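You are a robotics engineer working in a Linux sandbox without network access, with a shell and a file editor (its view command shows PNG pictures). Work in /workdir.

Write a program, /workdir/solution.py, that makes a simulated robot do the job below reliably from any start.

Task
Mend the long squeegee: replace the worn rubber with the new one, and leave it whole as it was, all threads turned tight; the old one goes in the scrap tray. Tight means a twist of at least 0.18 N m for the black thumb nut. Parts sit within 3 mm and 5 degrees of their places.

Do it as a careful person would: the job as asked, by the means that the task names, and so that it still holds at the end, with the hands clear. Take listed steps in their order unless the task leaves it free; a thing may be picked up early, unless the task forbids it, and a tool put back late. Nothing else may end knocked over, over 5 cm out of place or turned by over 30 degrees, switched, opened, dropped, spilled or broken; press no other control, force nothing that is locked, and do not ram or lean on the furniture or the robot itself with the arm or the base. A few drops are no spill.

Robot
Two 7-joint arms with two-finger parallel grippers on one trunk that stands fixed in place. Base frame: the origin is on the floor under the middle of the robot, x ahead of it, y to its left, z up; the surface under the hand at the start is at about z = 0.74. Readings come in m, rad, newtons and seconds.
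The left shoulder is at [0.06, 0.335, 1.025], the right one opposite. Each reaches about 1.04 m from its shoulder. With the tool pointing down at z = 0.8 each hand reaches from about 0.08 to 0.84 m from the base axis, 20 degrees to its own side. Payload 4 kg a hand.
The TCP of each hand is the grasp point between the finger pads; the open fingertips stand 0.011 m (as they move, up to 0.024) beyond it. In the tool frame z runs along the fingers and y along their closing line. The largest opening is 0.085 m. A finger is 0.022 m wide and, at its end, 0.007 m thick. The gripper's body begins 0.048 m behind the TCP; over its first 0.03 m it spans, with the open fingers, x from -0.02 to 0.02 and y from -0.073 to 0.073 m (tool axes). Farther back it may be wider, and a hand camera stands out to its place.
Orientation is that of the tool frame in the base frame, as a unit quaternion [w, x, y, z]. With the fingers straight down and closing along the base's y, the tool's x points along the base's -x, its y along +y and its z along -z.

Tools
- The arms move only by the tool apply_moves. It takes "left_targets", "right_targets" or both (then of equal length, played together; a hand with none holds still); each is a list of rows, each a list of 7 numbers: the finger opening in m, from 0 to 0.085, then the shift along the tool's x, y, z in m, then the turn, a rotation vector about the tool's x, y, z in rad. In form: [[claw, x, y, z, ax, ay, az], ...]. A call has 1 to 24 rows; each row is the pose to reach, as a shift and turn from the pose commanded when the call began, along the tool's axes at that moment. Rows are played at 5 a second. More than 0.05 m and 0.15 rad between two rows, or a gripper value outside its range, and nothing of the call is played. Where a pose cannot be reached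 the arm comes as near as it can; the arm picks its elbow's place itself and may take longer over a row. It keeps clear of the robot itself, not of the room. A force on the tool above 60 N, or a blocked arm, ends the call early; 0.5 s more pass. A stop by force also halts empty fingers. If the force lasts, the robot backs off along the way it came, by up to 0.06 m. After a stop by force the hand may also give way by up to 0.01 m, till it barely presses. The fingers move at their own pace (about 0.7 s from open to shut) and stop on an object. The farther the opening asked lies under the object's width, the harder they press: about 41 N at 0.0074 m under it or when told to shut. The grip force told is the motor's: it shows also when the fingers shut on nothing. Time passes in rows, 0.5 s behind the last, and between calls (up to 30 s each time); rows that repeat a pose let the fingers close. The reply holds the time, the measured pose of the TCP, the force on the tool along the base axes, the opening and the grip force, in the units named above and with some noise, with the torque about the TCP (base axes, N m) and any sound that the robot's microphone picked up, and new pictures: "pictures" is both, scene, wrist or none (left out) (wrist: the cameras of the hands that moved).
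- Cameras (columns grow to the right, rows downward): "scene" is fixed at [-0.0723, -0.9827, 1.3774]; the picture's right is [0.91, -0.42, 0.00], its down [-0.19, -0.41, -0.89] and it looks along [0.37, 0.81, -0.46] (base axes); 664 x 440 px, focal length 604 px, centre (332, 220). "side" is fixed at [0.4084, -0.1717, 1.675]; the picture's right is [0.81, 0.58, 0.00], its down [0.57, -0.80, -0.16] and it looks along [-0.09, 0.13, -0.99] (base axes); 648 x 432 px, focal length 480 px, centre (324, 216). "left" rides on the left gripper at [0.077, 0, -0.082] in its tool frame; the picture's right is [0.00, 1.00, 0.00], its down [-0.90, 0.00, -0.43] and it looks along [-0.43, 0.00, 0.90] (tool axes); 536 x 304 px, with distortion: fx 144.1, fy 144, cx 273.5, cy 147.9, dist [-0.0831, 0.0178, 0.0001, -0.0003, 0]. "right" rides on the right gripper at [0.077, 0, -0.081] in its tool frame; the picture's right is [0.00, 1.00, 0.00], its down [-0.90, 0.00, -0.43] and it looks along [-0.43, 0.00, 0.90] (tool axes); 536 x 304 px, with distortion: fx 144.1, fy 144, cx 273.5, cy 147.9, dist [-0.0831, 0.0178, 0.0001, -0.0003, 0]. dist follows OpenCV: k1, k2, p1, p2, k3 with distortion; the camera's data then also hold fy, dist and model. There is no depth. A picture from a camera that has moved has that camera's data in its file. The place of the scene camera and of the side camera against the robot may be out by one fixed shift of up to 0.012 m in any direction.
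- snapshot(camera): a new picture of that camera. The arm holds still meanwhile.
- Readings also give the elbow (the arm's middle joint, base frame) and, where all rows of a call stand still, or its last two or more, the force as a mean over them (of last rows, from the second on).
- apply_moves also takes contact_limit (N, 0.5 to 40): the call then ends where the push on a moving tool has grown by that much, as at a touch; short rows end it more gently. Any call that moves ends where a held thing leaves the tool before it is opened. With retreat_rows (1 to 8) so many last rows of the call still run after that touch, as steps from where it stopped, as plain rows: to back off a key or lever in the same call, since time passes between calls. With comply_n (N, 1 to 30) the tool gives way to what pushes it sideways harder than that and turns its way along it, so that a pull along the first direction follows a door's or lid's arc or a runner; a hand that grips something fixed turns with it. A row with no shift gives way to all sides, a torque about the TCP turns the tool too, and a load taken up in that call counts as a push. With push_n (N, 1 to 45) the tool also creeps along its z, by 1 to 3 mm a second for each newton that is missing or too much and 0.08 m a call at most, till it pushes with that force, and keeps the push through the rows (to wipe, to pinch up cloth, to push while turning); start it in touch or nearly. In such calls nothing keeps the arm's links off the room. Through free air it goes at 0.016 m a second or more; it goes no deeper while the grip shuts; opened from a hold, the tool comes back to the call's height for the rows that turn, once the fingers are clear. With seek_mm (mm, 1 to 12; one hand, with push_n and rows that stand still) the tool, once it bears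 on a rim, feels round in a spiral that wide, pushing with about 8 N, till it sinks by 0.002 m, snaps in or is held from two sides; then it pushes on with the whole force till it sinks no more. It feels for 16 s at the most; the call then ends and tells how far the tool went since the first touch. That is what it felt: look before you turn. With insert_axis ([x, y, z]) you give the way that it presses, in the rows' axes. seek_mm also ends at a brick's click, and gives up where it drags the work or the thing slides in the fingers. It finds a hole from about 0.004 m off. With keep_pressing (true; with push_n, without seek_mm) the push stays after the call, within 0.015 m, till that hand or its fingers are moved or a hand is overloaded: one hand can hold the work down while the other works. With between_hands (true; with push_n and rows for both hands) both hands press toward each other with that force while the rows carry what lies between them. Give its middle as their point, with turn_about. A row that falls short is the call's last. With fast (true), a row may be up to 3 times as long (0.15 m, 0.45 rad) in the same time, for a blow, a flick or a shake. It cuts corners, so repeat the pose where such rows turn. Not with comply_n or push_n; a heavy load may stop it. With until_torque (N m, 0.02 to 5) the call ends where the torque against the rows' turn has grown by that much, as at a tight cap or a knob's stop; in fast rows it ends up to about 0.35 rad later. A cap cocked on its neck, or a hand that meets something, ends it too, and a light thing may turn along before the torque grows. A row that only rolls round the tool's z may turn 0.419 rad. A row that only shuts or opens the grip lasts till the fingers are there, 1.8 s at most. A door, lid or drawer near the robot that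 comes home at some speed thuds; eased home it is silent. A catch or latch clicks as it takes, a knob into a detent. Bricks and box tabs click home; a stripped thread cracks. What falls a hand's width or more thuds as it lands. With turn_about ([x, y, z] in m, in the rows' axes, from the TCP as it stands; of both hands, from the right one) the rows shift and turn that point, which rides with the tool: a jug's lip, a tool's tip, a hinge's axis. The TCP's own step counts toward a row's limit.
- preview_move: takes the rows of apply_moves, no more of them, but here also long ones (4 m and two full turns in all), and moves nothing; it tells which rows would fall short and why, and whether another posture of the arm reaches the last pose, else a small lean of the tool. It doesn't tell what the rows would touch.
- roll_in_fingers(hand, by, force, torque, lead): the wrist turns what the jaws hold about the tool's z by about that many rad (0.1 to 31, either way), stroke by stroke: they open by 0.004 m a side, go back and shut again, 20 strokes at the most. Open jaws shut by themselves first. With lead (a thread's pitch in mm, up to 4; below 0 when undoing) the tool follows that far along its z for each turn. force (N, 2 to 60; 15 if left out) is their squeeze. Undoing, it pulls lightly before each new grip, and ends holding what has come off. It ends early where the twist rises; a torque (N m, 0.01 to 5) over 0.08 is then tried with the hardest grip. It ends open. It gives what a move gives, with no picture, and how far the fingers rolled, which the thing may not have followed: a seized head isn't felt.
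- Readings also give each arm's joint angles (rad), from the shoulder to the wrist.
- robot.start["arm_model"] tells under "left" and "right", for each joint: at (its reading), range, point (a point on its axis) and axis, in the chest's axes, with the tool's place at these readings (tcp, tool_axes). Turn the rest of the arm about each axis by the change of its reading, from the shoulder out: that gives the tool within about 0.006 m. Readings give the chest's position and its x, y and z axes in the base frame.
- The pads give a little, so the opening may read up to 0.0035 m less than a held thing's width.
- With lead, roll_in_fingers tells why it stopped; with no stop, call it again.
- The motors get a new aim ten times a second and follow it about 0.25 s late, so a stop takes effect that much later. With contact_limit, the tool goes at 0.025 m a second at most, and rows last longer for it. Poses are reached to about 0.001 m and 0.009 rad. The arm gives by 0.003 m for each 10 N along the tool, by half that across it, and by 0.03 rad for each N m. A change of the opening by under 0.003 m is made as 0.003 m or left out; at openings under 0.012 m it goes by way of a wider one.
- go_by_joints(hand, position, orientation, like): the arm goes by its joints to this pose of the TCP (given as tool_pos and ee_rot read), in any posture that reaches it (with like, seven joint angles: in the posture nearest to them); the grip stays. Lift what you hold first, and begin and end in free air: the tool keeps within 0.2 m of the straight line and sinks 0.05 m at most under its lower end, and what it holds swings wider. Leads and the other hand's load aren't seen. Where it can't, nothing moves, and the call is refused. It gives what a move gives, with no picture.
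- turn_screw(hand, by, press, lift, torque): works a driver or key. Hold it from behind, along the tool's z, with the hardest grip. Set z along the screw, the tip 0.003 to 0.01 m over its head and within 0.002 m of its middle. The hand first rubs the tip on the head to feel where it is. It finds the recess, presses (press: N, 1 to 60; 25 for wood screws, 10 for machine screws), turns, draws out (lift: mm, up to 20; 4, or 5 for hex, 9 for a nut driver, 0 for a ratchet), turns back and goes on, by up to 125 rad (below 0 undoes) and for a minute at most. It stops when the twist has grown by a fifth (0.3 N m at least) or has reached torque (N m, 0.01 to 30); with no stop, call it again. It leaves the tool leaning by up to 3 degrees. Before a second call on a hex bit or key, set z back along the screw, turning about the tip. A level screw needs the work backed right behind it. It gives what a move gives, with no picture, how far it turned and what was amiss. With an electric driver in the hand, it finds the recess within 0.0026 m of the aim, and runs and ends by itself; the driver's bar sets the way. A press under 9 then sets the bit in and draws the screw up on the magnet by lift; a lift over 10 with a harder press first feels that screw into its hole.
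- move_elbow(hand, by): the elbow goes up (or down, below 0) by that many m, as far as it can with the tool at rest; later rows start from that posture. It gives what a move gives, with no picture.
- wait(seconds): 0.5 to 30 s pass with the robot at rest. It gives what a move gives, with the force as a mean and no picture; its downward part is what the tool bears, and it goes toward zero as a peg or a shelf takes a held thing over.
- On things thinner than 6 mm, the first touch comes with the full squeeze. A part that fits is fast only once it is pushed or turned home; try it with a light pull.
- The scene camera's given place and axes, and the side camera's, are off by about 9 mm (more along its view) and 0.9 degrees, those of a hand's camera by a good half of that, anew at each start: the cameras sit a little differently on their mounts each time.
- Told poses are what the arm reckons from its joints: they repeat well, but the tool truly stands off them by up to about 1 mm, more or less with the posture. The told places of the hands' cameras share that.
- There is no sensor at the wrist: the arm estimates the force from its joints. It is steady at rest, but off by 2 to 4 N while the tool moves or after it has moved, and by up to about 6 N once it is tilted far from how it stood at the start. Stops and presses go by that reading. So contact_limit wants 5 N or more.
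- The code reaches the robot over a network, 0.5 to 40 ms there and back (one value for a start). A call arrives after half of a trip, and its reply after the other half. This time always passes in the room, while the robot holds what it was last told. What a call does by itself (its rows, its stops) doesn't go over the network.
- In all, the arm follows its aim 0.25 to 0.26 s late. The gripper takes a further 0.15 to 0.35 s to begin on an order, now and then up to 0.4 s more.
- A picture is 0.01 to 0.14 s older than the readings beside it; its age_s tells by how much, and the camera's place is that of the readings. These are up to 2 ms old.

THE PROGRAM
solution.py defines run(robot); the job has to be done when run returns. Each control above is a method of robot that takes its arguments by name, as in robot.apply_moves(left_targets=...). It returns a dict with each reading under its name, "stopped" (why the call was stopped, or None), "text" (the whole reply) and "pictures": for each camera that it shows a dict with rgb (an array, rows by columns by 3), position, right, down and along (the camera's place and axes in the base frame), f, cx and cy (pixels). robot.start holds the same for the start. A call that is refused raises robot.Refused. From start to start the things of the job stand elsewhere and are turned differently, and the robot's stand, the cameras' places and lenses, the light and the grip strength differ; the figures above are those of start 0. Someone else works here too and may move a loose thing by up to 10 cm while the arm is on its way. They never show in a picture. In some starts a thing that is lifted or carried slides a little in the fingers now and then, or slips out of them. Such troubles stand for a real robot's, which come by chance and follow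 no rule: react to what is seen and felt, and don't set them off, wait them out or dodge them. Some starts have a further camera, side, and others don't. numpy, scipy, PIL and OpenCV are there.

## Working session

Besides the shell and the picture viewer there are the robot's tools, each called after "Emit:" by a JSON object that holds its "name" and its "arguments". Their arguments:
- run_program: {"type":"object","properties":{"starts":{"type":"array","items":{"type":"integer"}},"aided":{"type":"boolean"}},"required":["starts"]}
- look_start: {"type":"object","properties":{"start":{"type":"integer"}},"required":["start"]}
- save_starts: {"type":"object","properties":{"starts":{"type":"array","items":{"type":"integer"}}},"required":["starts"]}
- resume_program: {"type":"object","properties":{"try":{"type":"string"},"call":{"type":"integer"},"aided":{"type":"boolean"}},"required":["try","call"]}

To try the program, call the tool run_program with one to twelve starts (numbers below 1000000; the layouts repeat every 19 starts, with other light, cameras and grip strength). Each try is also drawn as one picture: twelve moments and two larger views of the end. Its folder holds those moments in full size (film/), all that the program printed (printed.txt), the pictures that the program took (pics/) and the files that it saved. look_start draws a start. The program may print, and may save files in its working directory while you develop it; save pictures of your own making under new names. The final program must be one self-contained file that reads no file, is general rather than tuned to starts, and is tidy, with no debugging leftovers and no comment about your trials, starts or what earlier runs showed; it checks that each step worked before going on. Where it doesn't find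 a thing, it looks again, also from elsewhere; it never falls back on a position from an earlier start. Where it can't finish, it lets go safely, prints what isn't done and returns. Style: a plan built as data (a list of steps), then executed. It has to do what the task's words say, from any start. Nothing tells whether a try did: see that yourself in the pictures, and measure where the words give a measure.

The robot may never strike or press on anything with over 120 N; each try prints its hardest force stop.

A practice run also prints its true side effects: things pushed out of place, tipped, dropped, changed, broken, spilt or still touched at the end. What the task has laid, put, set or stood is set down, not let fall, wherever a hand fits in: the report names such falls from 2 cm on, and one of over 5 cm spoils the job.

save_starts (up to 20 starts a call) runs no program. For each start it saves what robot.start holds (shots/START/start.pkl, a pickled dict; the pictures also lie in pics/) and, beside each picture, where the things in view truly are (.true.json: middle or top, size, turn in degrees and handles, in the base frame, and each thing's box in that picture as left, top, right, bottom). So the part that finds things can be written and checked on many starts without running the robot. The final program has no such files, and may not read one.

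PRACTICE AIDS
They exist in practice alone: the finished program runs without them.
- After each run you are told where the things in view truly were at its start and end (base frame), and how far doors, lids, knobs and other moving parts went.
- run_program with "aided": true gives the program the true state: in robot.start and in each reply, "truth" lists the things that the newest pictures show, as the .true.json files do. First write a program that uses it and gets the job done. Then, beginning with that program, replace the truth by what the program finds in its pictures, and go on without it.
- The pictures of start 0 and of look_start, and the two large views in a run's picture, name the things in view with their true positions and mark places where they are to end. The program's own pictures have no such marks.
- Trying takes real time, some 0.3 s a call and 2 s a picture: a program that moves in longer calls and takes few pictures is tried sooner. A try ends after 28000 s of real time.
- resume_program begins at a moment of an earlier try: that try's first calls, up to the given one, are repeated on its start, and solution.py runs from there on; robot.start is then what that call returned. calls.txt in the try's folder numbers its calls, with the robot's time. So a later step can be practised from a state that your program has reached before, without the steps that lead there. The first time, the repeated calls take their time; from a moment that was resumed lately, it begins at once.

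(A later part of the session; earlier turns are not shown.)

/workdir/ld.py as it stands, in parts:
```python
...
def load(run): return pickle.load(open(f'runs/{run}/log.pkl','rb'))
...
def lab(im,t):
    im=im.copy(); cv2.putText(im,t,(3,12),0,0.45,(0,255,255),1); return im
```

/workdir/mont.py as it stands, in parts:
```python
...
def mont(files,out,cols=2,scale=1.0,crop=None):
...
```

View /workdir/v/a.png

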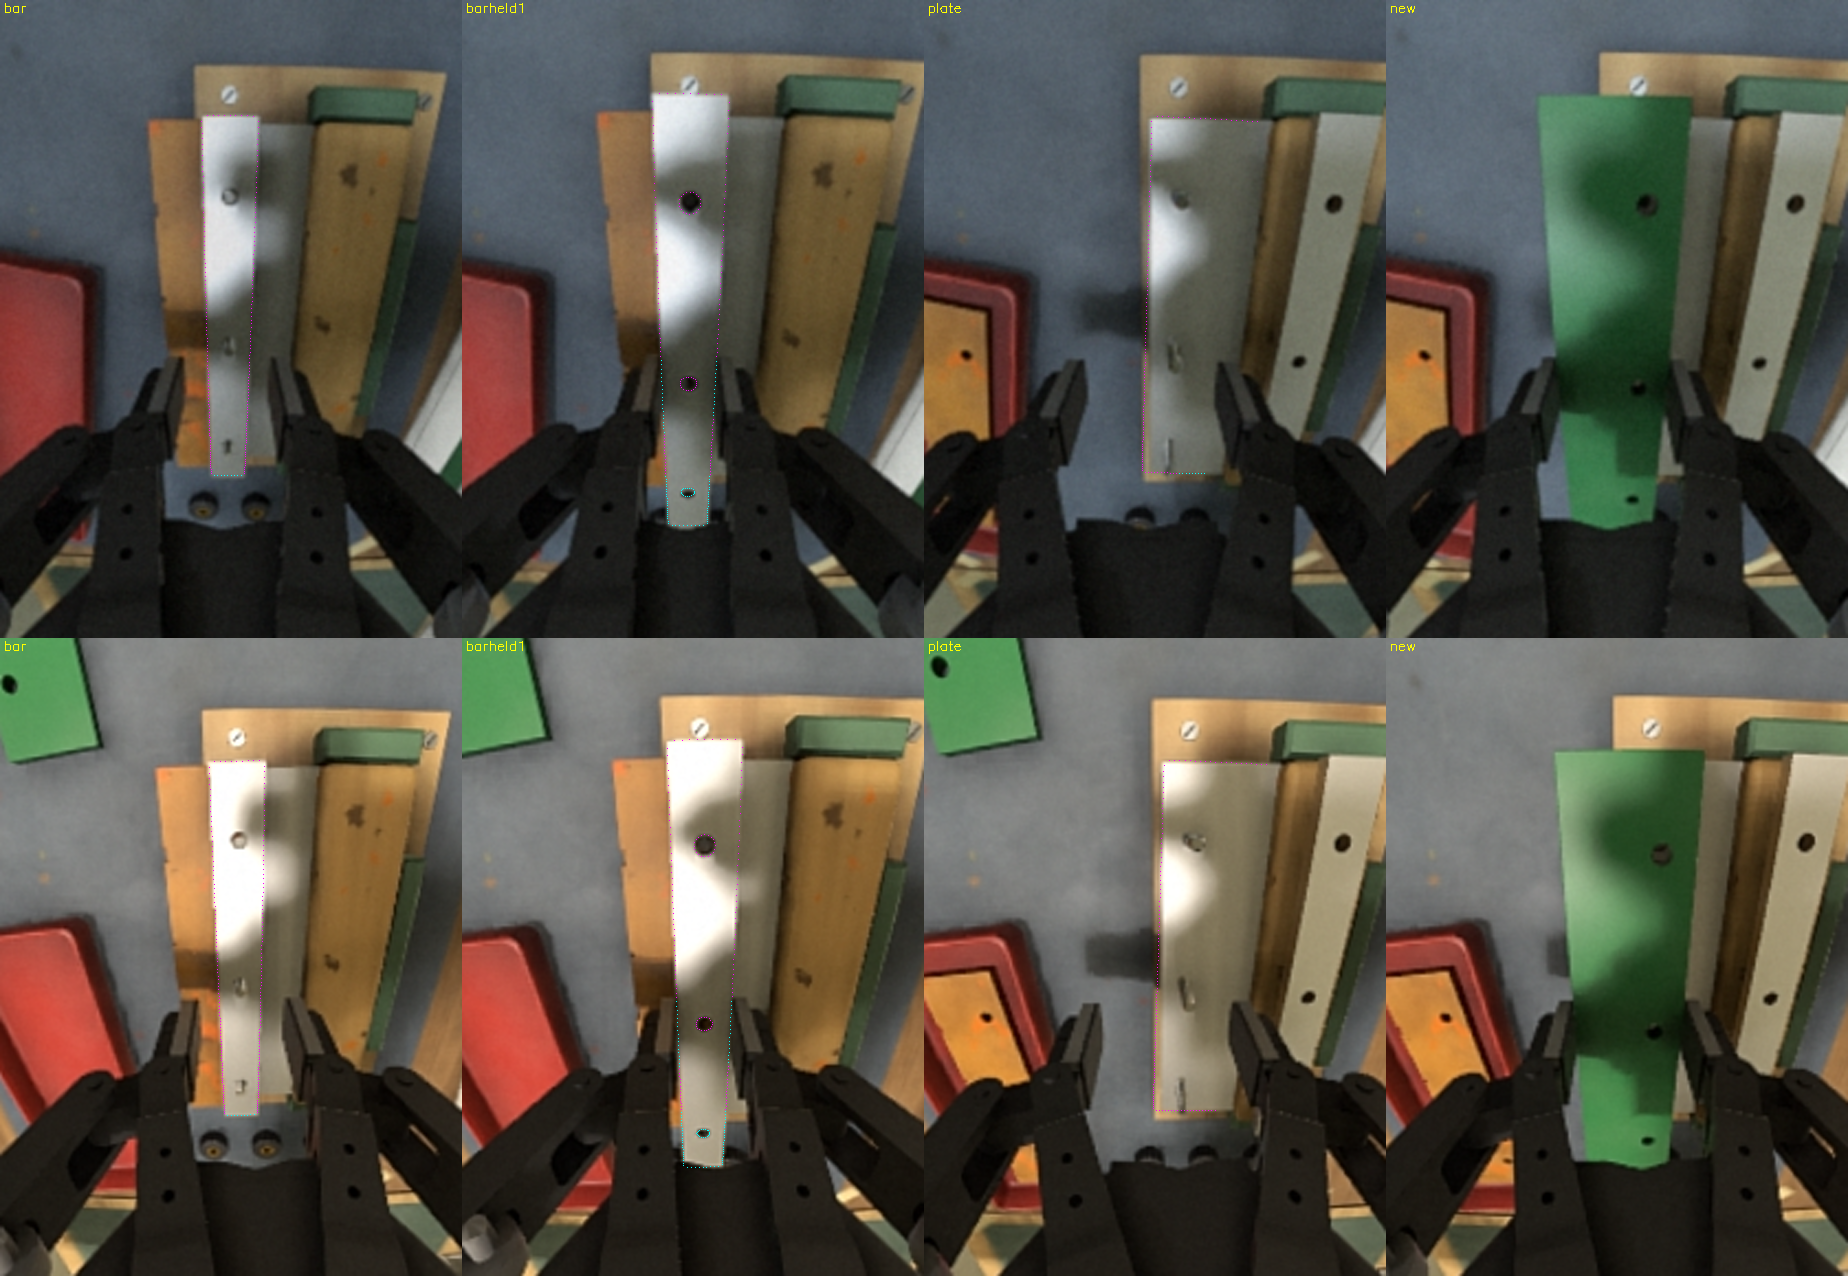

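```bash
cd /workdir && ls && cat src/10_head.py && cat src/20_vision.py
```

```text
ld.py
mont.py
pics
runs
shots
solution.py
src
start0
t1.py
t2.py
t3.py
tr.py
v
vt.py
xlib.py
"""Mend the long squeegee: nuts and clamp bar off, worn rubber to the scrap tray, new rubber on,
bar and nuts back, nuts tight.  The right hand does the work and sees with its own camera."""
import itertools
import math
from dataclasses import dataclass

import cv2
import numpy as np
from scipy.optimize import least_squares
from scipy.spatial.transform import Rotation

# ---------------------------------------------------------------- the parts (m)
TABLE_Z = 0.74
PLATE_Z = TABLE_Z + 0.022           # the squeegee's plate, which carries the studs
HANDLE_Z = TABLE_Z + 0.033
STUD_Z = TABLE_Z + 0.048            # tips of the studs
STUDS = (-0.07, 0.0, 0.07)          # along the squeegee
PLATE_FRONT = -0.012                # across it, from the studs toward the handle
HANDLE_MIDDLE = 0.058
HALF_LENGTH = 0.1
HOLE_RADIUS = 0.0034
NUT_HEIGHT = 0.015
NUT_WIDTH = 0.026
RING_RADIUS = 0.0055                # the nut's brass insert
LEAD = 0.001                        # of the thread, a turn
TRAY_SIZE = (0.245, 0.09)
TRAY_FLOOR = TABLE_Z + 0.004
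TRAY_RIM = TABLE_Z + 0.025


@dataclass(frozen=True)
class Strip:
    """A flat part with three holes.  Its frame lies in the middle hole on the top face, with y
    along the holes and x toward the squeegee's handle."""
    name: str
    colour: str
    front: float
    back: float
    thickness: float
    seat_z: float                   # of its underside on the squeegee

    @property
    def width(self):
        return self.back - self.front

    @property
    def middle(self):
        return (self.back + self.front) / 2


WORN = Strip("worn rubber", "orange", -0.034, 0.012, 0.009, PLATE_Z)
NEW = Strip("new rubber", "green", -0.034, 0.012, 0.009, PLATE_Z)
BAR = Strip("clamp bar", "grey", -0.011, 0.011, 0.008, PLATE_Z + NEW.thickness)
BAR_Z = BAR.seat_z + BAR.thickness
NUT_Z = BAR_Z + NUT_HEIGHT          # top of a nut that is screwed home

DOWN = np.diag([-1.0, 1.0, -1.0])   # tool axes with the fingers down, at heading 0
UP = np.array([0.0, 0.0, 1.0])


class Trouble(Exception):
    """A step did not work out."""


# ---------------------------------------------------------------- geometry
def spin(angle):
    return Rotation.from_rotvec([0.0, 0.0, angle]).as_matrix()


def wrap(angle, period=2 * math.pi):
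    return (angle + period / 2) % period - period / 2


def at_height(point, z):
    return np.array([point[0], point[1], z])


def flat_distance(a, b):
    return math.hypot(a[0] - b[0], a[1] - b[1])


class Pose:
    def __init__(self, place, axes):
        self.place = np.asarray(place, float)
        self.axes = np.asarray(axes, float)

    def __call__(self, points):
        return np.asarray(points, float) @ self.axes.T + self.place

    def __matmul__(self, other):
        return Pose(self(other.place), self.axes @ other.axes)

    def inverse(self):
        return Pose(-self.place @ self.axes, self.axes.T)

    def nudged(self, step):
        """Shifted by step[:3] and turned by step[3:], both in its own axes."""
        return self @ Pose(step[:3], Rotation.from_rotvec(step[3:]).as_matrix())

    @property
    def yaw(self):
        return math.atan2(-self.axes[0, 1], self.axes[1, 1])

    @property
    def tilt(self):
        return math.acos(min(1.0, abs(self.axes[2, 2])))


# ---------------------------------------------------------------- seeing
class View:
    """A picture of the hand camera.  mount corrects the camera's told place and axes."""

    def __init__(self, picture, tool, opening, mount):
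        self.rgb = np.asarray(picture["rgb"], np.float32)
        axes = np.column_stack([picture[k] for k in ("right", "down", "along")])
        self.told = Pose(picture["position"], Rotation.from_matrix(axes).as_matrix())
        self.focal = np.array([picture["f"], picture.get("fy", picture["f"])])
        self.centre = np.array([picture["cx"], picture["cy"]])
        self.dist = np.asarray(picture.get("dist", np.zeros(5)), float)
        self.tool = tool
        self.opening = opening
        self.camera = self.told.nudged(mount)

    def project(self, points):
        local = self.camera.inverse()(points)
        flat = np.clip(local[..., :2] / np.maximum(local[..., 2:], 1e-3), -2.6, 2.6)
        x, y = flat[..., 0], flat[..., 1]
        k1, k2, p1, p2, k3 = self.dist
        r2 = x * x + y * y
        radial = 1 + r2 * (k1 + r2 * (k2 + r2 * k3))
        bent = np.stack([x * radial + 2 * p1 * x * y + p2 * (r2 + 2 * x * x),
                         y * radial + p1 * (r2 + 2 * y * y) + 2 * p2 * x * y], -1)
        return bent * self.focal + self.centre

    def colours(self, points):
        """The picture's colours at a grid of points in the room."""
        pixels = self.project(points).astype(np.float32)
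        return cv2.remap(self.rgb, pixels[..., 0], pixels[..., 1], cv2.INTER_CUBIC,
                         borderMode=cv2.BORDER_REPLICATE)

    def shows(self, points):
        """Which points lie in the picture and not behind the gripper."""
        pixels = self.project(points)
        seen = np.all((pixels > 2) & (pixels < np.array(self.rgb.shape[1::-1]) - 3), -1)
        to_tool = self.tool.inverse()
        eye = to_tool(self.camera.place)
        rays = to_tool(points) - eye
        rays = np.where(np.abs(rays) < 1e-9, 1e-9, rays)
        gap = self.opening / 2
        boxes = [((-0.038, -0.045, -0.15), (0.038, 0.045, -0.058))]
        for side in (-1, 1):
            boxes += [((-0.013, side * (gap - 0.001), -0.02), (0.013, side * (gap + 0.015), 0.023)),
                      ((-0.019, side * (gap - 0.001), -0.09), (0.019, side * (gap + 0.04), -0.015))]
        for corner, opposite in boxes:
            a, b = (np.array(corner) - eye) / rays, (np.array(opposite) - eye) / rays
            enters, leaves = np.minimum(a, b).max(-1), np.maximum(a, b).min(-1)
            seen &= ~((enters < leaves) & (enters < 1) & (leaves > 0))
        return seen

    def plan(self, middle, half, step):
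        """The picture laid on a level square: its colours, its points and which of them show."""
        grid = np.arange(-int(half / step), int(half / step) + 1) * step
        x, y = np.meshgrid(grid + middle[0], grid + middle[1], indexing="ij")
        points = np.stack([x, y, np.full_like(x, middle[2])], -1)
        return self.colours(points), points, self.shows(points)

    def lift(self, point, z):
        """The point at height z that lies on the same ray."""
        eye = self.camera.place
        return eye + (point - eye) * (z - eye[2]) / (point[2] - eye[2])


def ring_mean(image, inner, outer, step):
    grid = np.arange(-int(outer / step), int(outer / step) + 1) * step
    radius = np.hypot(*np.meshgrid(grid, grid))
    kernel = ((radius >= inner) & (radius <= outer)).astype(np.float32)
    return cv2.filter2D(image, -1, kernel / kernel.sum(), borderType=cv2.BORDER_REPLICATE)


def peaks(score, points, least, spacing, most):
    """The highest local maxima of a score, as (score, point); spacing is in cells."""
    tops = (score >= cv2.dilate(score, np.ones((spacing, spacing), np.uint8))) & (score > least)
    order = np.argsort(-score[tops])[:most]
    return list(zip(score[tops][order], points[tops][order]))


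def spot_nuts(view, middle, half):
    """Brass rings in black discs near a point."""
    step = 0.001
    rgb, points, seen = view.plan(middle, half + 0.012, step)
    yellow = (rgb[..., 0] + rgb[..., 1]) / 2 - rgb[..., 2]
    light = rgb.mean(-1)
    disc_light = ring_mean(light, 0.0075, 0.0105, step)
    disc_yellow = ring_mean(yellow, 0.0075, 0.0105, step)
    spread = sum(np.sqrt(np.maximum(ring_mean(c * c, 0.0075, 0.0105, step) - m * m, 0))
                 for c, m in ((light, disc_light), (yellow, disc_yellow)))
    score = ((ring_mean(yellow, 0.002, RING_RADIUS, step) - disc_yellow)
             / (0.5 * disc_light + np.abs(disc_yellow) + 1.5 * spread + 8))
    inside = np.abs(points - middle).max(-1) <= half
    return peaks(np.where(seen & inside, score, 0).astype(np.float32), points, 0.16, 15, 12)


def edge_offsets(view, points, normals, reach, sign=0):
    """How far along its normal the picture has an edge from each point, and how clear it is.
    sign says whether it gets lighter (1) or darker (-1) that way; 0 takes any change of colour."""
    steps = np.linspace(-reach, reach, 41)
    line = points[:, None] + steps[:, None] * normals[:, None]
    colours = cv2.GaussianBlur(view.colours(line), (5, 1), 0)
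    pixel_step = np.linalg.norm(view.project(line[:, 21]) - view.project(line[:, 20]), axis=-1)
    slope = np.gradient(colours, axis=1) / np.maximum(pixel_step, 1e-6)[:, None, None]
    if sign:
        strength = sign * slope[..., :2].mean(-1)
    else:
        tint = slope - slope.mean(-1, keepdims=True)
        strength = np.sqrt(slope.mean(-1) ** 2 + 2 * (tint ** 2).sum(-1))
    best = np.argmax(strength * np.exp(-0.5 * (steps / reach) ** 2), 1)
    rows = np.arange(len(points))
    for _ in range(3):
        best = np.clip(best, 1, 39)
        best = best + np.argmax(strength[rows[:, None], best[:, None] + [-1, 0, 1]], 1) - 1
    found = (best > 0) & (best < 40)
    best = np.clip(best, 1, 39)
    before, top, after = (strength[rows, best + k] for k in (-1, 0, 1))
    part = np.clip(0.5 * (before - after) / np.minimum(before - 2 * top + after, -1e-6), -1, 1)
    found &= view.shows(line[rows, best] + 0.001 * normals)
    found &= view.shows(line[rows, best] - 0.001 * normals)
    clearness = np.clip((top - 2.5) / 5, 0, 1) * found
    return steps[best] + part * (steps[1] - steps[0]), clearness


def circle(count):
    angles = np.arange(count) * 2 * math.pi / count
    return np.column_stack([np.cos(angles), np.sin(angles), np.zeros(count)])


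def centre_ring(view, point):
    """The middle of the brass ring near a point, at that point's height; None if unclear."""
    normals = circle(32)
    design = np.column_stack([normals[:, :2], np.ones(32)])
    point, radius = np.array(point, float), RING_RADIUS
    for reach in (0.003, 0.002, 0.002):
        offsets, weight = edge_offsets(view, point + radius * normals, normals, reach, -1)
        weight = np.sqrt(weight)
        if (weight > 0).sum() < 22:
            return None
        trust = weight
        for _ in range(4):
            fit = np.linalg.lstsq(design * trust[:, None], offsets * trust, rcond=None)[0]
            misses = offsets - design @ fit
            trust = weight / (1 + (misses / 0.0004) ** 2)
        point[:2] += fit[:2]
        radius += fit[2]
    if abs(radius - RING_RADIUS) > 0.0014 or np.median(np.abs(misses[weight > 0])) > 0.0004:
        return None
    return point


def in_line(spots, slack):
    """Triples of spots spaced like the studs, the best first, as (middle, direction, spacing)."""
    found = []
    for (score_a, a), (score_b, b) in itertools.combinations(spots, 2):
        spacing = np.linalg.norm(b - a) / 2
        if abs(spacing / STUDS[2] - 1) > slack:
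            continue
        for score, middle in spots:
            miss = np.linalg.norm(middle - (a + b) / 2)
            if miss < 0.005:
                found.append((min(score_a, score_b, score) * (1 - miss / 0.01),
                              (a + b + middle) / 3, (b - a) / (2 * spacing), spacing))
    return [entry[1:] for entry in sorted(found, key=lambda entry: -entry[0])]


def colour_shares(rgb):
    """Masks for the colours of the job's things."""
    r, g, b = (rgb[..., k] + 2.0 for k in range(3))
    return {"green": (g > 1.22 * r) & (g > 1.15 * b),
            "red": (r > 1.35 * g) & (r - g > 2.5 * (g - b)),
            "orange": (r > 1.2 * g) & (r > 1.7 * b) & (r - g < 2.5 * (g - b)),
            "grey": (r < 1.2 * g) & (g < 1.2 * r) & (r < 1.7 * b) & (b < 1.15 * r)}


def share(view, pose, across, colour):
    """How much of a band along a strip's frame has that colour."""
    x, y = np.meshgrid(np.linspace(*across, 5), np.linspace(-0.09, 0.09, 30))
    points = pose(np.stack([x, y, np.zeros_like(x)], -1))
    seen = view.shows(points)
    return colour_shares(view.colours(points))[colour][seen].mean() if seen.any() else 0.0


def spot_squeegee(view, middle, half):
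    """The frame of the whole squeegee, from its nuts and the worn rubber in front of them."""
    for place, along, _ in in_line(spot_nuts(view, at_height(middle, NUT_Z), half), 0.1):
        for way in (along, -along):
            axes = spin(math.atan2(-way[0], way[1]))
            rubber = Pose(at_height(place, BAR.seat_z), axes)
            handle = Pose(at_height(place, HANDLE_Z), axes)
            if (share(view, rubber, (-0.029, -0.019), "orange") > 0.5
                    and share(view, rubber, (0.02, 0.03), "orange") < 0.4
                    and share(view, handle, (0.05, 0.066), "green") < 0.2):
                return Pose(at_height(place, 0.0), axes)
    return None


def calibrate(views, frame):
    """The correction of the camera's mount and the squeegee's frame, from pictures of the three
    nuts taken at several headings.  Also gives the typical miss in pixels."""
    def nuts(values):
        return Pose([values[6], values[7], values[9]], spin(values[8]))([[0, y, 0] for y in STUDS])

    def misses(values):
        for view in views:
            view.camera = view.told.nudged(values[:6])
        places = nuts(values)
        return np.concatenate([view.project(places[k]) - pixel for view, k, pixel in sightings])

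    def costs(values):
        return np.concatenate([misses(values) / 0.4, values[:3] / 0.008, values[3:6] / 0.012,
                               [(values[9] - NUT_Z) / 0.0003]])

    values = np.array([0.0] * 6 + [*frame.place[:2], frame.yaw, NUT_Z])
    for half in (0.022, 0.005):
        sightings = []
        for view, (k, nut) in itertools.product(views, enumerate(nuts(values))):
            for _, spot in spot_nuts(view, nut, half)[:1]:
                middle = centre_ring(view, spot)
                if middle is not None:
                    sightings.append((view, k, view.project(middle)))
        if len(sightings) < 1.7 * len(views):
            raise Trouble("the nuts showed in too few pictures")
        values = least_squares(costs, values, loss="soft_l1", x_scale=0.001).x
        miss = np.median(np.abs(misses(values)))
    return values[:6], Pose([values[6], values[7], 0.0], spin(values[8])), miss


class Outline:
    """Points on a part's edges in its own frame, with their outward normals."""

    def __init__(self, sides, holes=False):
        points, normals = [], []
        for start, end, normal in sides:
            count = int(math.dist(start, end) / 0.002)
            points += [(*p, 0.0) for p in np.linspace(start, end, count)[1:-1]]
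            normals += [(*normal, 0.0)] * (count - 2)
        self.rim_count = len(points)
        for y in STUDS if holes else ():
            points += list(HOLE_RADIUS * circle(20) + [0, y, 0])
            normals += list(circle(20))
        self.points, self.normals = np.array(points), np.array(normals)
        self.is_hole = np.arange(len(points)) >= self.rim_count


def strip_outline(strip, holes):
    a, b, end = strip.front, strip.back, HALF_LENGTH
    return Outline([((a, -end), (a, end), (-1, 0)), ((b, -end), (b, end), (1, 0)),
                    ((a, end), (b, end), (0, 1)), ((a, -end), (b, -end), (0, -1))], holes)


def plate_outline():
    a, b, end = PLATE_FRONT, 0.032, HALF_LENGTH
    return Outline([((a, -end), (a, end), (-1, 0)),
                    ((a, end), (b, end), (0, 1)), ((a, -end), (b, -end), (0, -1))])


LEVEL = (0.02, 0.02, 1e-5, 1e-4, 1e-4, 0.2)     # how free a fit is: three shifts, three turns
LYING = (0.02, 0.02, 0.003, 0.01, 0.03, 0.2)
HELD = (0.02, 0.02, 0.002, 0.03, 0.003, 0.2)


def fit_outline(view, outline, guess, freedom, reaches=(0.004, 0.0025, 0.0016)):
    """The pose that lays an outline on the picture's edges, and the share of it that agrees."""
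    step = np.zeros(6)
    holes = outline.is_hole
    for reach in reaches:
        pose = guess.nudged(step)
        points, normals = pose(outline.points), outline.normals @ pose.axes.T
        offsets, weight = edge_offsets(view, points, normals, reach)
        if holes.any():
            offsets[holes], weight[holes] = edge_offsets(view, points[holes], normals[holes],
                                                         min(reach, 0.0025), 1)
        targets = view.project(points + offsets[:, None] * normals)
        along = view.project(points + 0.001 * np.cross(pose.axes[:, 2], normals)) - view.project(points)
        across = along[:, ::-1] * [1, -1] / np.maximum(np.linalg.norm(along, axis=1), 1e-9)[:, None]
        trust = np.sqrt(weight * np.where(holes, 1.5, 1.0))

        def misses(values):
            return ((view.project(guess.nudged(values)(outline.points)) - targets) * across).sum(1)

        step = least_squares(lambda v: np.concatenate([misses(v) * trust, v / freedom]), step,
                             loss="cauchy", f_scale=reach * 250, x_scale=np.minimum(freedom, 0.003),
                             max_nfev=15).x
    pose = guess.nudged(step)
    agrees = (np.abs(misses(step)) < 0.8) & (weight > 0.1)
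    visible = view.shows(pose(outline.points))
    return pose, (agrees & visible).sum() / max(visible.sum(), 0.5 * len(visible))


def spot_holes(view, middle, half):
    """Small dark spots on an even ground."""
    step = 0.001
    rgb, points, seen = view.plan(middle, half, step)
    light = np.log(np.maximum(rgb.max(-1), 0) + 8)
    ground = ring_mean(light, 0.0055, 0.0085, step)
    spread = np.sqrt(np.maximum(ring_mean(light * light, 0.0055, 0.0085, step) - ground ** 2, 0))
    score = ground - ring_mean(light, 0.0, 0.0026, step) - 0.7 * spread
    return peaks(np.where(seen, score, 0).astype(np.float32), points, 0.06, 11, 60)


def spot_strip(view, strip, middle, half, freedom=LYING, slack=0.12):
    """The pose of a free strip near a point, from its holes, colour and edges; None if not there."""
    best, best_agreement = None, 0.55
    for place, along, spacing in in_line(spot_holes(view, middle, half), slack)[:12]:
        eye = view.camera.place
        levels = (middle[2], eye[2] + (middle[2] - eye[2]) * STUDS[2] / spacing)
        for z, way in itertools.product(levels[:1 + (abs(levels[1] - levels[0]) > 0.003)], (along, -along)):
            guess = Pose(view.lift(place, z), spin(math.atan2(-way[0], way[1])))
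            if share(view, guess, (strip.front + 0.004, strip.back - 0.004), strip.colour) < 0.6:
                continue
            pose, agreement = fit_outline(view, strip_outline(strip, True), guess, freedom)
            if agreement > best_agreement:
                best, best_agreement = pose, agreement
            if strip is BAR and agreement > 0.8:
                break
        if best_agreement > 0.7:
            break
    return best


def spot_tray(view, middle, half):
    """The scrap tray's middle, with y along it; None unless it shows whole."""
    step = 0.002
    rgb, points, seen = view.plan(at_height(middle, TRAY_RIM), half, step)
    red = (colour_shares(rgb)["red"] & seen).astype(np.uint8)
    red = cv2.morphologyEx(red, cv2.MORPH_CLOSE, np.ones((3, 3), np.uint8))
    for contour in cv2.findContours(red, cv2.RETR_EXTERNAL, cv2.CHAIN_APPROX_NONE)[0]:
        (column, row), sides, angle = cv2.minAreaRect(contour)
        length, width = max(sides) * step, min(sides) * step
        if abs(length - TRAY_SIZE[0]) < 0.018 and abs(width - TRAY_SIZE[1]) < 0.018:
            angle = math.radians(angle if sides[0] > sides[1] else angle + 90)
            return Pose(points[0, 0] + [row * step, column * step, 0.0], spin(-angle))
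    return None
```

```bash
cd /workdir && cat xlib.py && cat vt.py ld.py mont.py tr.py && cat t3.py && cat solution.py | head -220
```

```text
import numpy as np, pickle, cv2, time
from scipy.spatial.transform import Rotation as Rot
DOWN=np.diag([-1.,1.,-1.])
def Rz(a): return Rot.from_rotvec([0,0,a]).as_matrix()
def q2R(q): return Rot.from_quat([q[1],q[2],q[3],q[0]]).as_matrix()
class Arm:
    def __init__(s,robot,side):
        s.r=robot;s.side=side;s.last=robot.start;s.w=robot.start[side+'_width']; s.w=min(s.w,0.085); s.sync()
    def sync(s): s.cp=s.p; s.cR=s.R
    @property
    def p(s): return np.array(s.last[s.side+'_tool_pos'])
    @property
    def R(s): return q2R(s.last[s.side+'_ee_rot'])
    @property
    def width(s): return s.last[s.side+'_width']
    def show(s,tag):
        l=s.last;k=s.side
        e=Rot.from_matrix(s.R@DOWN.T).as_euler('zxy',degrees=True)
        print(tag,'t',l['clock'],'p',l[k+'_tool_pos'],'e',np.round(e,1),'F',l[k+'_force'],'Tz',l[k+'_ft_torque'][2],'w',l[k+'_width'],'g',l[k+'_grasp_force'],'q7',l[k+'_joint angles'][6],'stop',l['stopped'])
        for ln in s.last['text'].split('\n'):
            if not ln.startswith(('left_','right_','clock','chest','right joints','left joints','stopped')): print('    |',ln[:600])
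    def go(s,p=None,yaw=None,w=None,step=0.04,R=None,hold=0,**kw):
        p0,R0=s.cp,s.cR
        p=p0 if p is None else np.array(p,float)
        if R is None: R=R0 if yaw is None else Rz(np.radians(yaw))@DOWN
        if w is not None: s.w=w
        d=R0.T@(p-p0); rv=Rot.from_matrix(R0.T@R).as_rotvec()
        n=int(max(1,np.ceil(np.linalg.norm(d)/step),np.ceil(np.linalg.norm(rv)/0.14)))
        n=min(n,24-hold)
        rows=[[s.w,*(d*k/n),*(rv*k/n)] for k in range(1,n+1)]
        rows+=[rows[-1]]*hold
        s.last=s.r.apply_moves(**{s.side+'_targets':[[float(x) for x in r] for r in rows]},**kw)
        if s.last['stopped'] or 'push_n' in kw or 'comply_n' in kw: s.sync()
        else:
            s.cp=p+0.3*(s.p-p); s.cR=Rot.from_rotvec(0.3*Rot.from_matrix(s.R@R.T).as_rotvec()).as_matrix()@R
        return s.last
    def call(s,name,**kw):
        s.last=getattr(s.r,name)(**kw); s.sync(); return s.last
def find(tr,name): return [t for t in tr if t['name']==name]
def tell(robot,*names):
    tr=robot.snapshot(camera='side')['truth']
    print('   TRUE',[(t['name'][:5],t['centre'],t['yaw'],t['tilt']) for t in tr if any(n in t['name'] for n in names) and 'leaflet' not in t['name']]); return tr
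def rows_call(A,rows,**kw):
    A.last=A.r.apply_moves(**{A.side+'_targets':[[float(x) for x in r] for r in rows]},**kw); return A.last
def twist(A,deg,dz,w,pre=None,post=None,rate=0.41,**kw):
    a=-np.radians(deg); n=int(np.ceil(abs(a)/rate))
    rows=[]
    if pre is not None: rows.append([pre,0,0,0,0,0,0])
    rows+=[[w,0,0,-dz*k/n,0,0,a*k/n] for k in range(1,n+1)]
    if post is not None: rows.append([post,0,0,-dz,0,0,a])
    rows_call(A,rows,**kw); A.w=w if post is None else post
    if A.last['stopped']: A.sync()
    else:
        A.cp=A.cp+A.cR@[0,0,-dz]; A.cR=A.cR@Rz(a)
from ld import *
from xlib import q2R
import time
exec(open('src/10_head.py').read()+open('src/20_vision.py').read())
def mk(r,mount=np.zeros(6),side='right'):
    return View(r['pictures'][side],Pose(r[side+'_tool_pos'],q2R(r[side+'_ee_rot'])),r[side+'_width'],mount)
def P(p,c=(0,0)): 
    if p is None: return 'None'
    e=Rotation.from_matrix(p.axes).as_euler('zxy',degrees=True)
    return '(%.1f %.1f z%.1f yaw%.2f tx%.1f ty%.1f)'%((p.place[0]-c[0])*1e3,(p.place[1]-c[1])*1e3,p.place[2]*1e3,*e)
def draw(v,items,tag='',crop=(170,0,380,290),sc=2.2):
    im=np.clip(v.rgb,0,255).astype(np.uint8)[crop[1]:crop[3],crop[0]:crop[2],::-1]
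    im=cv2.resize(im,None,fx=sc,fy=sc,interpolation=cv2.INTER_CUBIC)
    for pose,o in items:
        if pose is None: continue
        pts=pose(o.points); px=(v.project(pts)-crop[:2]+0.5)*sc-0.5; sh=v.shows(pts)
        for p,s in zip(px,sh): cv2.circle(im,(int(round(p[0])),int(round(p[1]))),0,(255,0,255) if s else (255,255,0),-1)
    return lab(im,tag)
import pickle,numpy as np,cv2
from mont import mont
def load(run): return pickle.load(open(f'runs/{run}/log.pkl','rb'))
def bgr(r,tag=''):
    im=r['pictures']['right']['rgb'][...,::-1].copy(); return im
def lab(im,t):
    im=im.copy(); cv2.putText(im,t,(3,12),0,0.45,(0,255,255),1); return im
import sys,cv2,numpy as np
def mont(files,out,cols=2,scale=1.0,crop=None):
    ims=[]
    for f in files:
        im=cv2.imread(f) if isinstance(f,str) else f
        if crop: im=im[crop[1]:crop[3],crop[0]:crop[2]]
        im=cv2.resize(im,None,fx=scale,fy=scale,interpolation=cv2.INTER_CUBIC)
        if isinstance(f,str): cv2.putText(im,'/'.join(f.split('/')[-3:]),(3,12),0,0.4,(0,255,255),1)
        ims.append(im)
    h=max(i.shape[0] for i in ims);w=max(i.shape[1] for i in ims)
    rows=(len(ims)+cols-1)//cols
    o=np.zeros((h*rows,w*cols,3),np.uint8)
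    for k,i in enumerate(ims): o[k//cols*h:k//cols*h+i.shape[0],k%cols*w:k%cols*w+i.shape[1]]=i
    cv2.imwrite(out,o)
if __name__=='__main__':
    mont(sys.argv[4:],sys.argv[1],int(sys.argv[2]),float(sys.argv[3]))
import json,glob,pickle
def truth(s):
    th=[]
    for f in sorted(glob.glob(f'shots/{s}/pics/*.true.json')):
        for t in json.load(open(f))['things']:
            key=(t['name'],tuple(t.get('centre',t.get('top'))))
            if key not in [(a['name'],tuple(a.get('centre',a.get('top')))) for a in th]: th.append(t)
    return th
if __name__=='__main__':
  for s in range(19):
    d=pickle.load(open(f'shots/{s}/start.pkl','rb'))
    print('==',s,d['left_tool_pos'],d['right_tool_pos'],d['chest position'],d['pictures']['scene']['position'],d['pictures']['side']['position'] if 'side' in d['pictures'] else None, d['pictures']['left']['f'],d['pictures']['left']['rgb'].shape)
    oth=[]
    for t in sorted(truth(s),key=lambda t:t['name']):
        if any(k in t['name'] for k in ['rubber','clamp','nut','squeegee','scrap tray']):
            print('   ',t['name'],t.get('centre'),t['size'],t['yaw'],t.get('foot_top_z'))
        else: oth.append(t['name'])
    print('    other',set(oth))
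from vt import *
ims=[]
for s,c in ((0,(.48,-.06)),(14,(.43,.09)),(16,(.48,-.06)),(9,(.53,-.01)),(5,(.48,-.06))):
    L=load(f'007_start{s}'); v=mk(L[0][1])
    f=spot_squeegee(v,[0.47,0,0],0.3)
    m,f,miss=calibrate([mk(r) for t,r in L[1:6]],f)
    print('==',s,P(f,c))
    def at(z): return Pose(at_height(f.place,z),f.axes)
    def fit(i,o,g,fr,name):
        v=mk(L[i][1],m); p,a=fit_outline(v,o,g,fr); print('  ',name,P(p,c),round(a,2),end='\n' )
        if s in (16,5) and name in('bar','barheld1','plate','newheld3'): ims.append(draw(v,[(p,o)],name))
        return p,v
    p,v=fit(15,strip_outline(BAR,False),at(BAR_Z),LEVEL,'bar')
    v0=mk(L[16][1],m); v1=mk(L[17][1],m)
    p1,v=fit(17,strip_outline(BAR,True),v1.tool@v0.tool.inverse()@p,HELD,'barheld1')
    p,v=fit(19,strip_outline(WORN,False),at(BAR.seat_z),LEVEL,'worn')
    v0=mk(L[20][1],m); v1=mk(L[21][1],m)
    p1,v=fit(21,strip_outline(WORN,True),v1.tool@v0.tool.inverse()@p,HELD,'wornheld1')
    p,v=fit(24,plate_outline(),at(PLATE_Z),LEVEL,'plate')
    p,v=fit(25,plate_outline(),at(PLATE_Z),LEVEL,'plate2')
    v=mk(L[33][1],m); p=spot_strip(v,NEW,v.tool.place+[0,0,-0.0135],0.11,HELD); print('   newheld3',P(p,c), [t['centre'] for t in L[33][1]['truth'] if t['name']=='new rubber'])
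    if s in (16,5): ims.append(draw(v,[(p,strip_outline(NEW,True))],'new'))
    print('   nuts in hand',[np.round(mk(L[i][1],m).tool.inverse()(centre_ring(mk(L[i][1],m),mk(L[i][1],m).tool.place+[0,0,-0.009]))*1e3,1) for i in (7,10,13)])
mont(ims,'v/a.png',4)
import numpy as np, pickle, cv2, time
from scipy.spatial.transform import Rotation as Rot
DOWN=np.diag([-1.,1.,-1.])
def Rz(a): return Rot.from_rotvec([0,0,a]).as_matrix()
def q2R(q): return Rot.from_quat([q[1],q[2],q[3],q[0]]).as_matrix()
class Arm:
    def __init__(s,robot,side):
        s.r=robot;s.side=side;s.last=robot.start;s.w=robot.start[side+'_width']; s.w=min(s.w,0.085); s.sync()
    def sync(s): s.cp=s.p; s.cR=s.R
    @property
    def p(s): return np.array(s.last[s.side+'_tool_pos'])
    @property
    def R(s): return q2R(s.last[s.side+'_ee_rot'])
    @property
    def width(s): return s.last[s.side+'_width']
    def show(s,tag):
        l=s.last;k=s.side
        e=Rot.from_matrix(s.R@DOWN.T).as_euler('zxy',degrees=True)
        print(tag,'t',l['clock'],'p',l[k+'_tool_pos'],'e',np.round(e,1),'F',l[k+'_force'],'Tz',l[k+'_ft_torque'][2],'w',l[k+'_width'],'g',l[k+'_grasp_force'],'q7',l[k+'_joint angles'][6],'stop',l['stopped'])
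        for ln in s.last['text'].split('\n'):
            if not ln.startswith(('left_','right_','clock','chest','right joints','left joints','stopped')): print('    |',ln[:600])
    def go(s,p=None,yaw=None,w=None,step=0.04,R=None,hold=0,**kw):
        p0,R0=s.cp,s.cR
        p=p0 if p is None else np.array(p,float)
        if R is None: R=R0 if yaw is None else Rz(np.radians(yaw))@DOWN
        if w is not None: s.w=w
        d=R0.T@(p-p0); rv=Rot.from_matrix(R0.T@R).as_rotvec()
        n=int(max(1,np.ceil(np.linalg.norm(d)/step),np.ceil(np.linalg.norm(rv)/0.14)))
        n=min(n,24-hold)
        rows=[[s.w,*(d*k/n),*(rv*k/n)] for k in range(1,n+1)]
        rows+=[rows[-1]]*hold
        s.last=s.r.apply_moves(**{s.side+'_targets':[[float(x) for x in r] for r in rows]},**kw)
        if s.last['stopped'] or 'push_n' in kw or 'comply_n' in kw: s.sync()
        else:
            s.cp=p+0.3*(s.p-p); s.cR=Rot.from_rotvec(0.3*Rot.from_matrix(s.R@R.T).as_rotvec()).as_matrix()@R
        return s.last
    def call(s,name,**kw):
        s.last=getattr(s.r,name)(**kw); s.sync(); return s.last
def find(tr,name): return [t for t in tr if t['name']==name]
def tell(robot,*names):
    tr=robot.snapshot(camera='side')['truth']
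    print('   TRUE',[(t['name'][:5],t['centre'],t['yaw'],t['tilt']) for t in tr if any(n in t['name'] for n in names) and 'leaflet' not in t['name']]); return tr
def rows_call(A,rows,**kw):
    A.last=A.r.apply_moves(**{A.side+'_targets':[[float(x) for x in r] for r in rows]},**kw); return A.last
def twist(A,deg,dz,w,pre=None,post=None,rate=0.41,**kw):
    a=-np.radians(deg); n=int(np.ceil(abs(a)/rate))
    rows=[]
    if pre is not None: rows.append([pre,0,0,0,0,0,0])
    rows+=[[w,0,0,-dz*k/n,0,0,a*k/n] for k in range(1,n+1)]
    if post is not None: rows.append([post,0,0,-dz,0,0,a])
    rows_call(A,rows,**kw); A.w=w if post is None else post
    if A.last['stopped']: A.sync()
    else:
        A.cp=A.cp+A.cR@[0,0,-dz]; A.cR=A.cR@Rz(a)
def run(robot):
    try: run2(robot)
    finally: print('.'*2100)
def run2(robot):
    A=Arm(robot,'right'); A.w=0
    c=np.array([0.469,-0.06,0])
    def aim(p,yaw):
        for k in range(4):
            A.go(p,yaw,hold=1)
            if np.linalg.norm((A.p-p)[:2])<0.0003: break
    for dx,dy,da in [(0,0,0),(-1,0,0),(-2,0,0),(1,0,0),(-.5,1,0),(-.5,-1,0),(-.5,2,0),(-.5,-2,0),(-.5,0,1),(-.5,0,-1),(-3,0,0),(2,0,0),(-.5,3,0)]:
        p=c+[dx/1e3,dy/1e3,0.8135]
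        aim(p,-90+da); p0=A.p; f0=np.array(A.last['right_force'])
        A.go(A.cp+[0,0,-0.012],step=0.001,contact_limit=8)
        print((dx,dy,da),'from',np.round((p0-c)*1e3,1),'to',np.round((A.p-c)*1e3,1),'dF',np.round(A.last['right_force']-f0,1),bool(A.last['stopped']))
        tell(robot,'new r','long sq')
        A.go(A.cp*[1,1,0]+[0,0,0.814],step=0.004)
```

```bash
cd /workdir && cat > t4.py <<'EOF'
from vt import *
ims=[]
L=load('007_start16')
for i in (6,7,8,15,17,19,21,22,24,28,31,33):
    im=L[i][1]['pictures']['right']['rgb'][...,::-1]
    ims.append(lab(im,f'{i} {L[i][0]}'))
mont(ims,'v/a.png',3)
EOF
python3 t4.py
```

```text
(no output)
```

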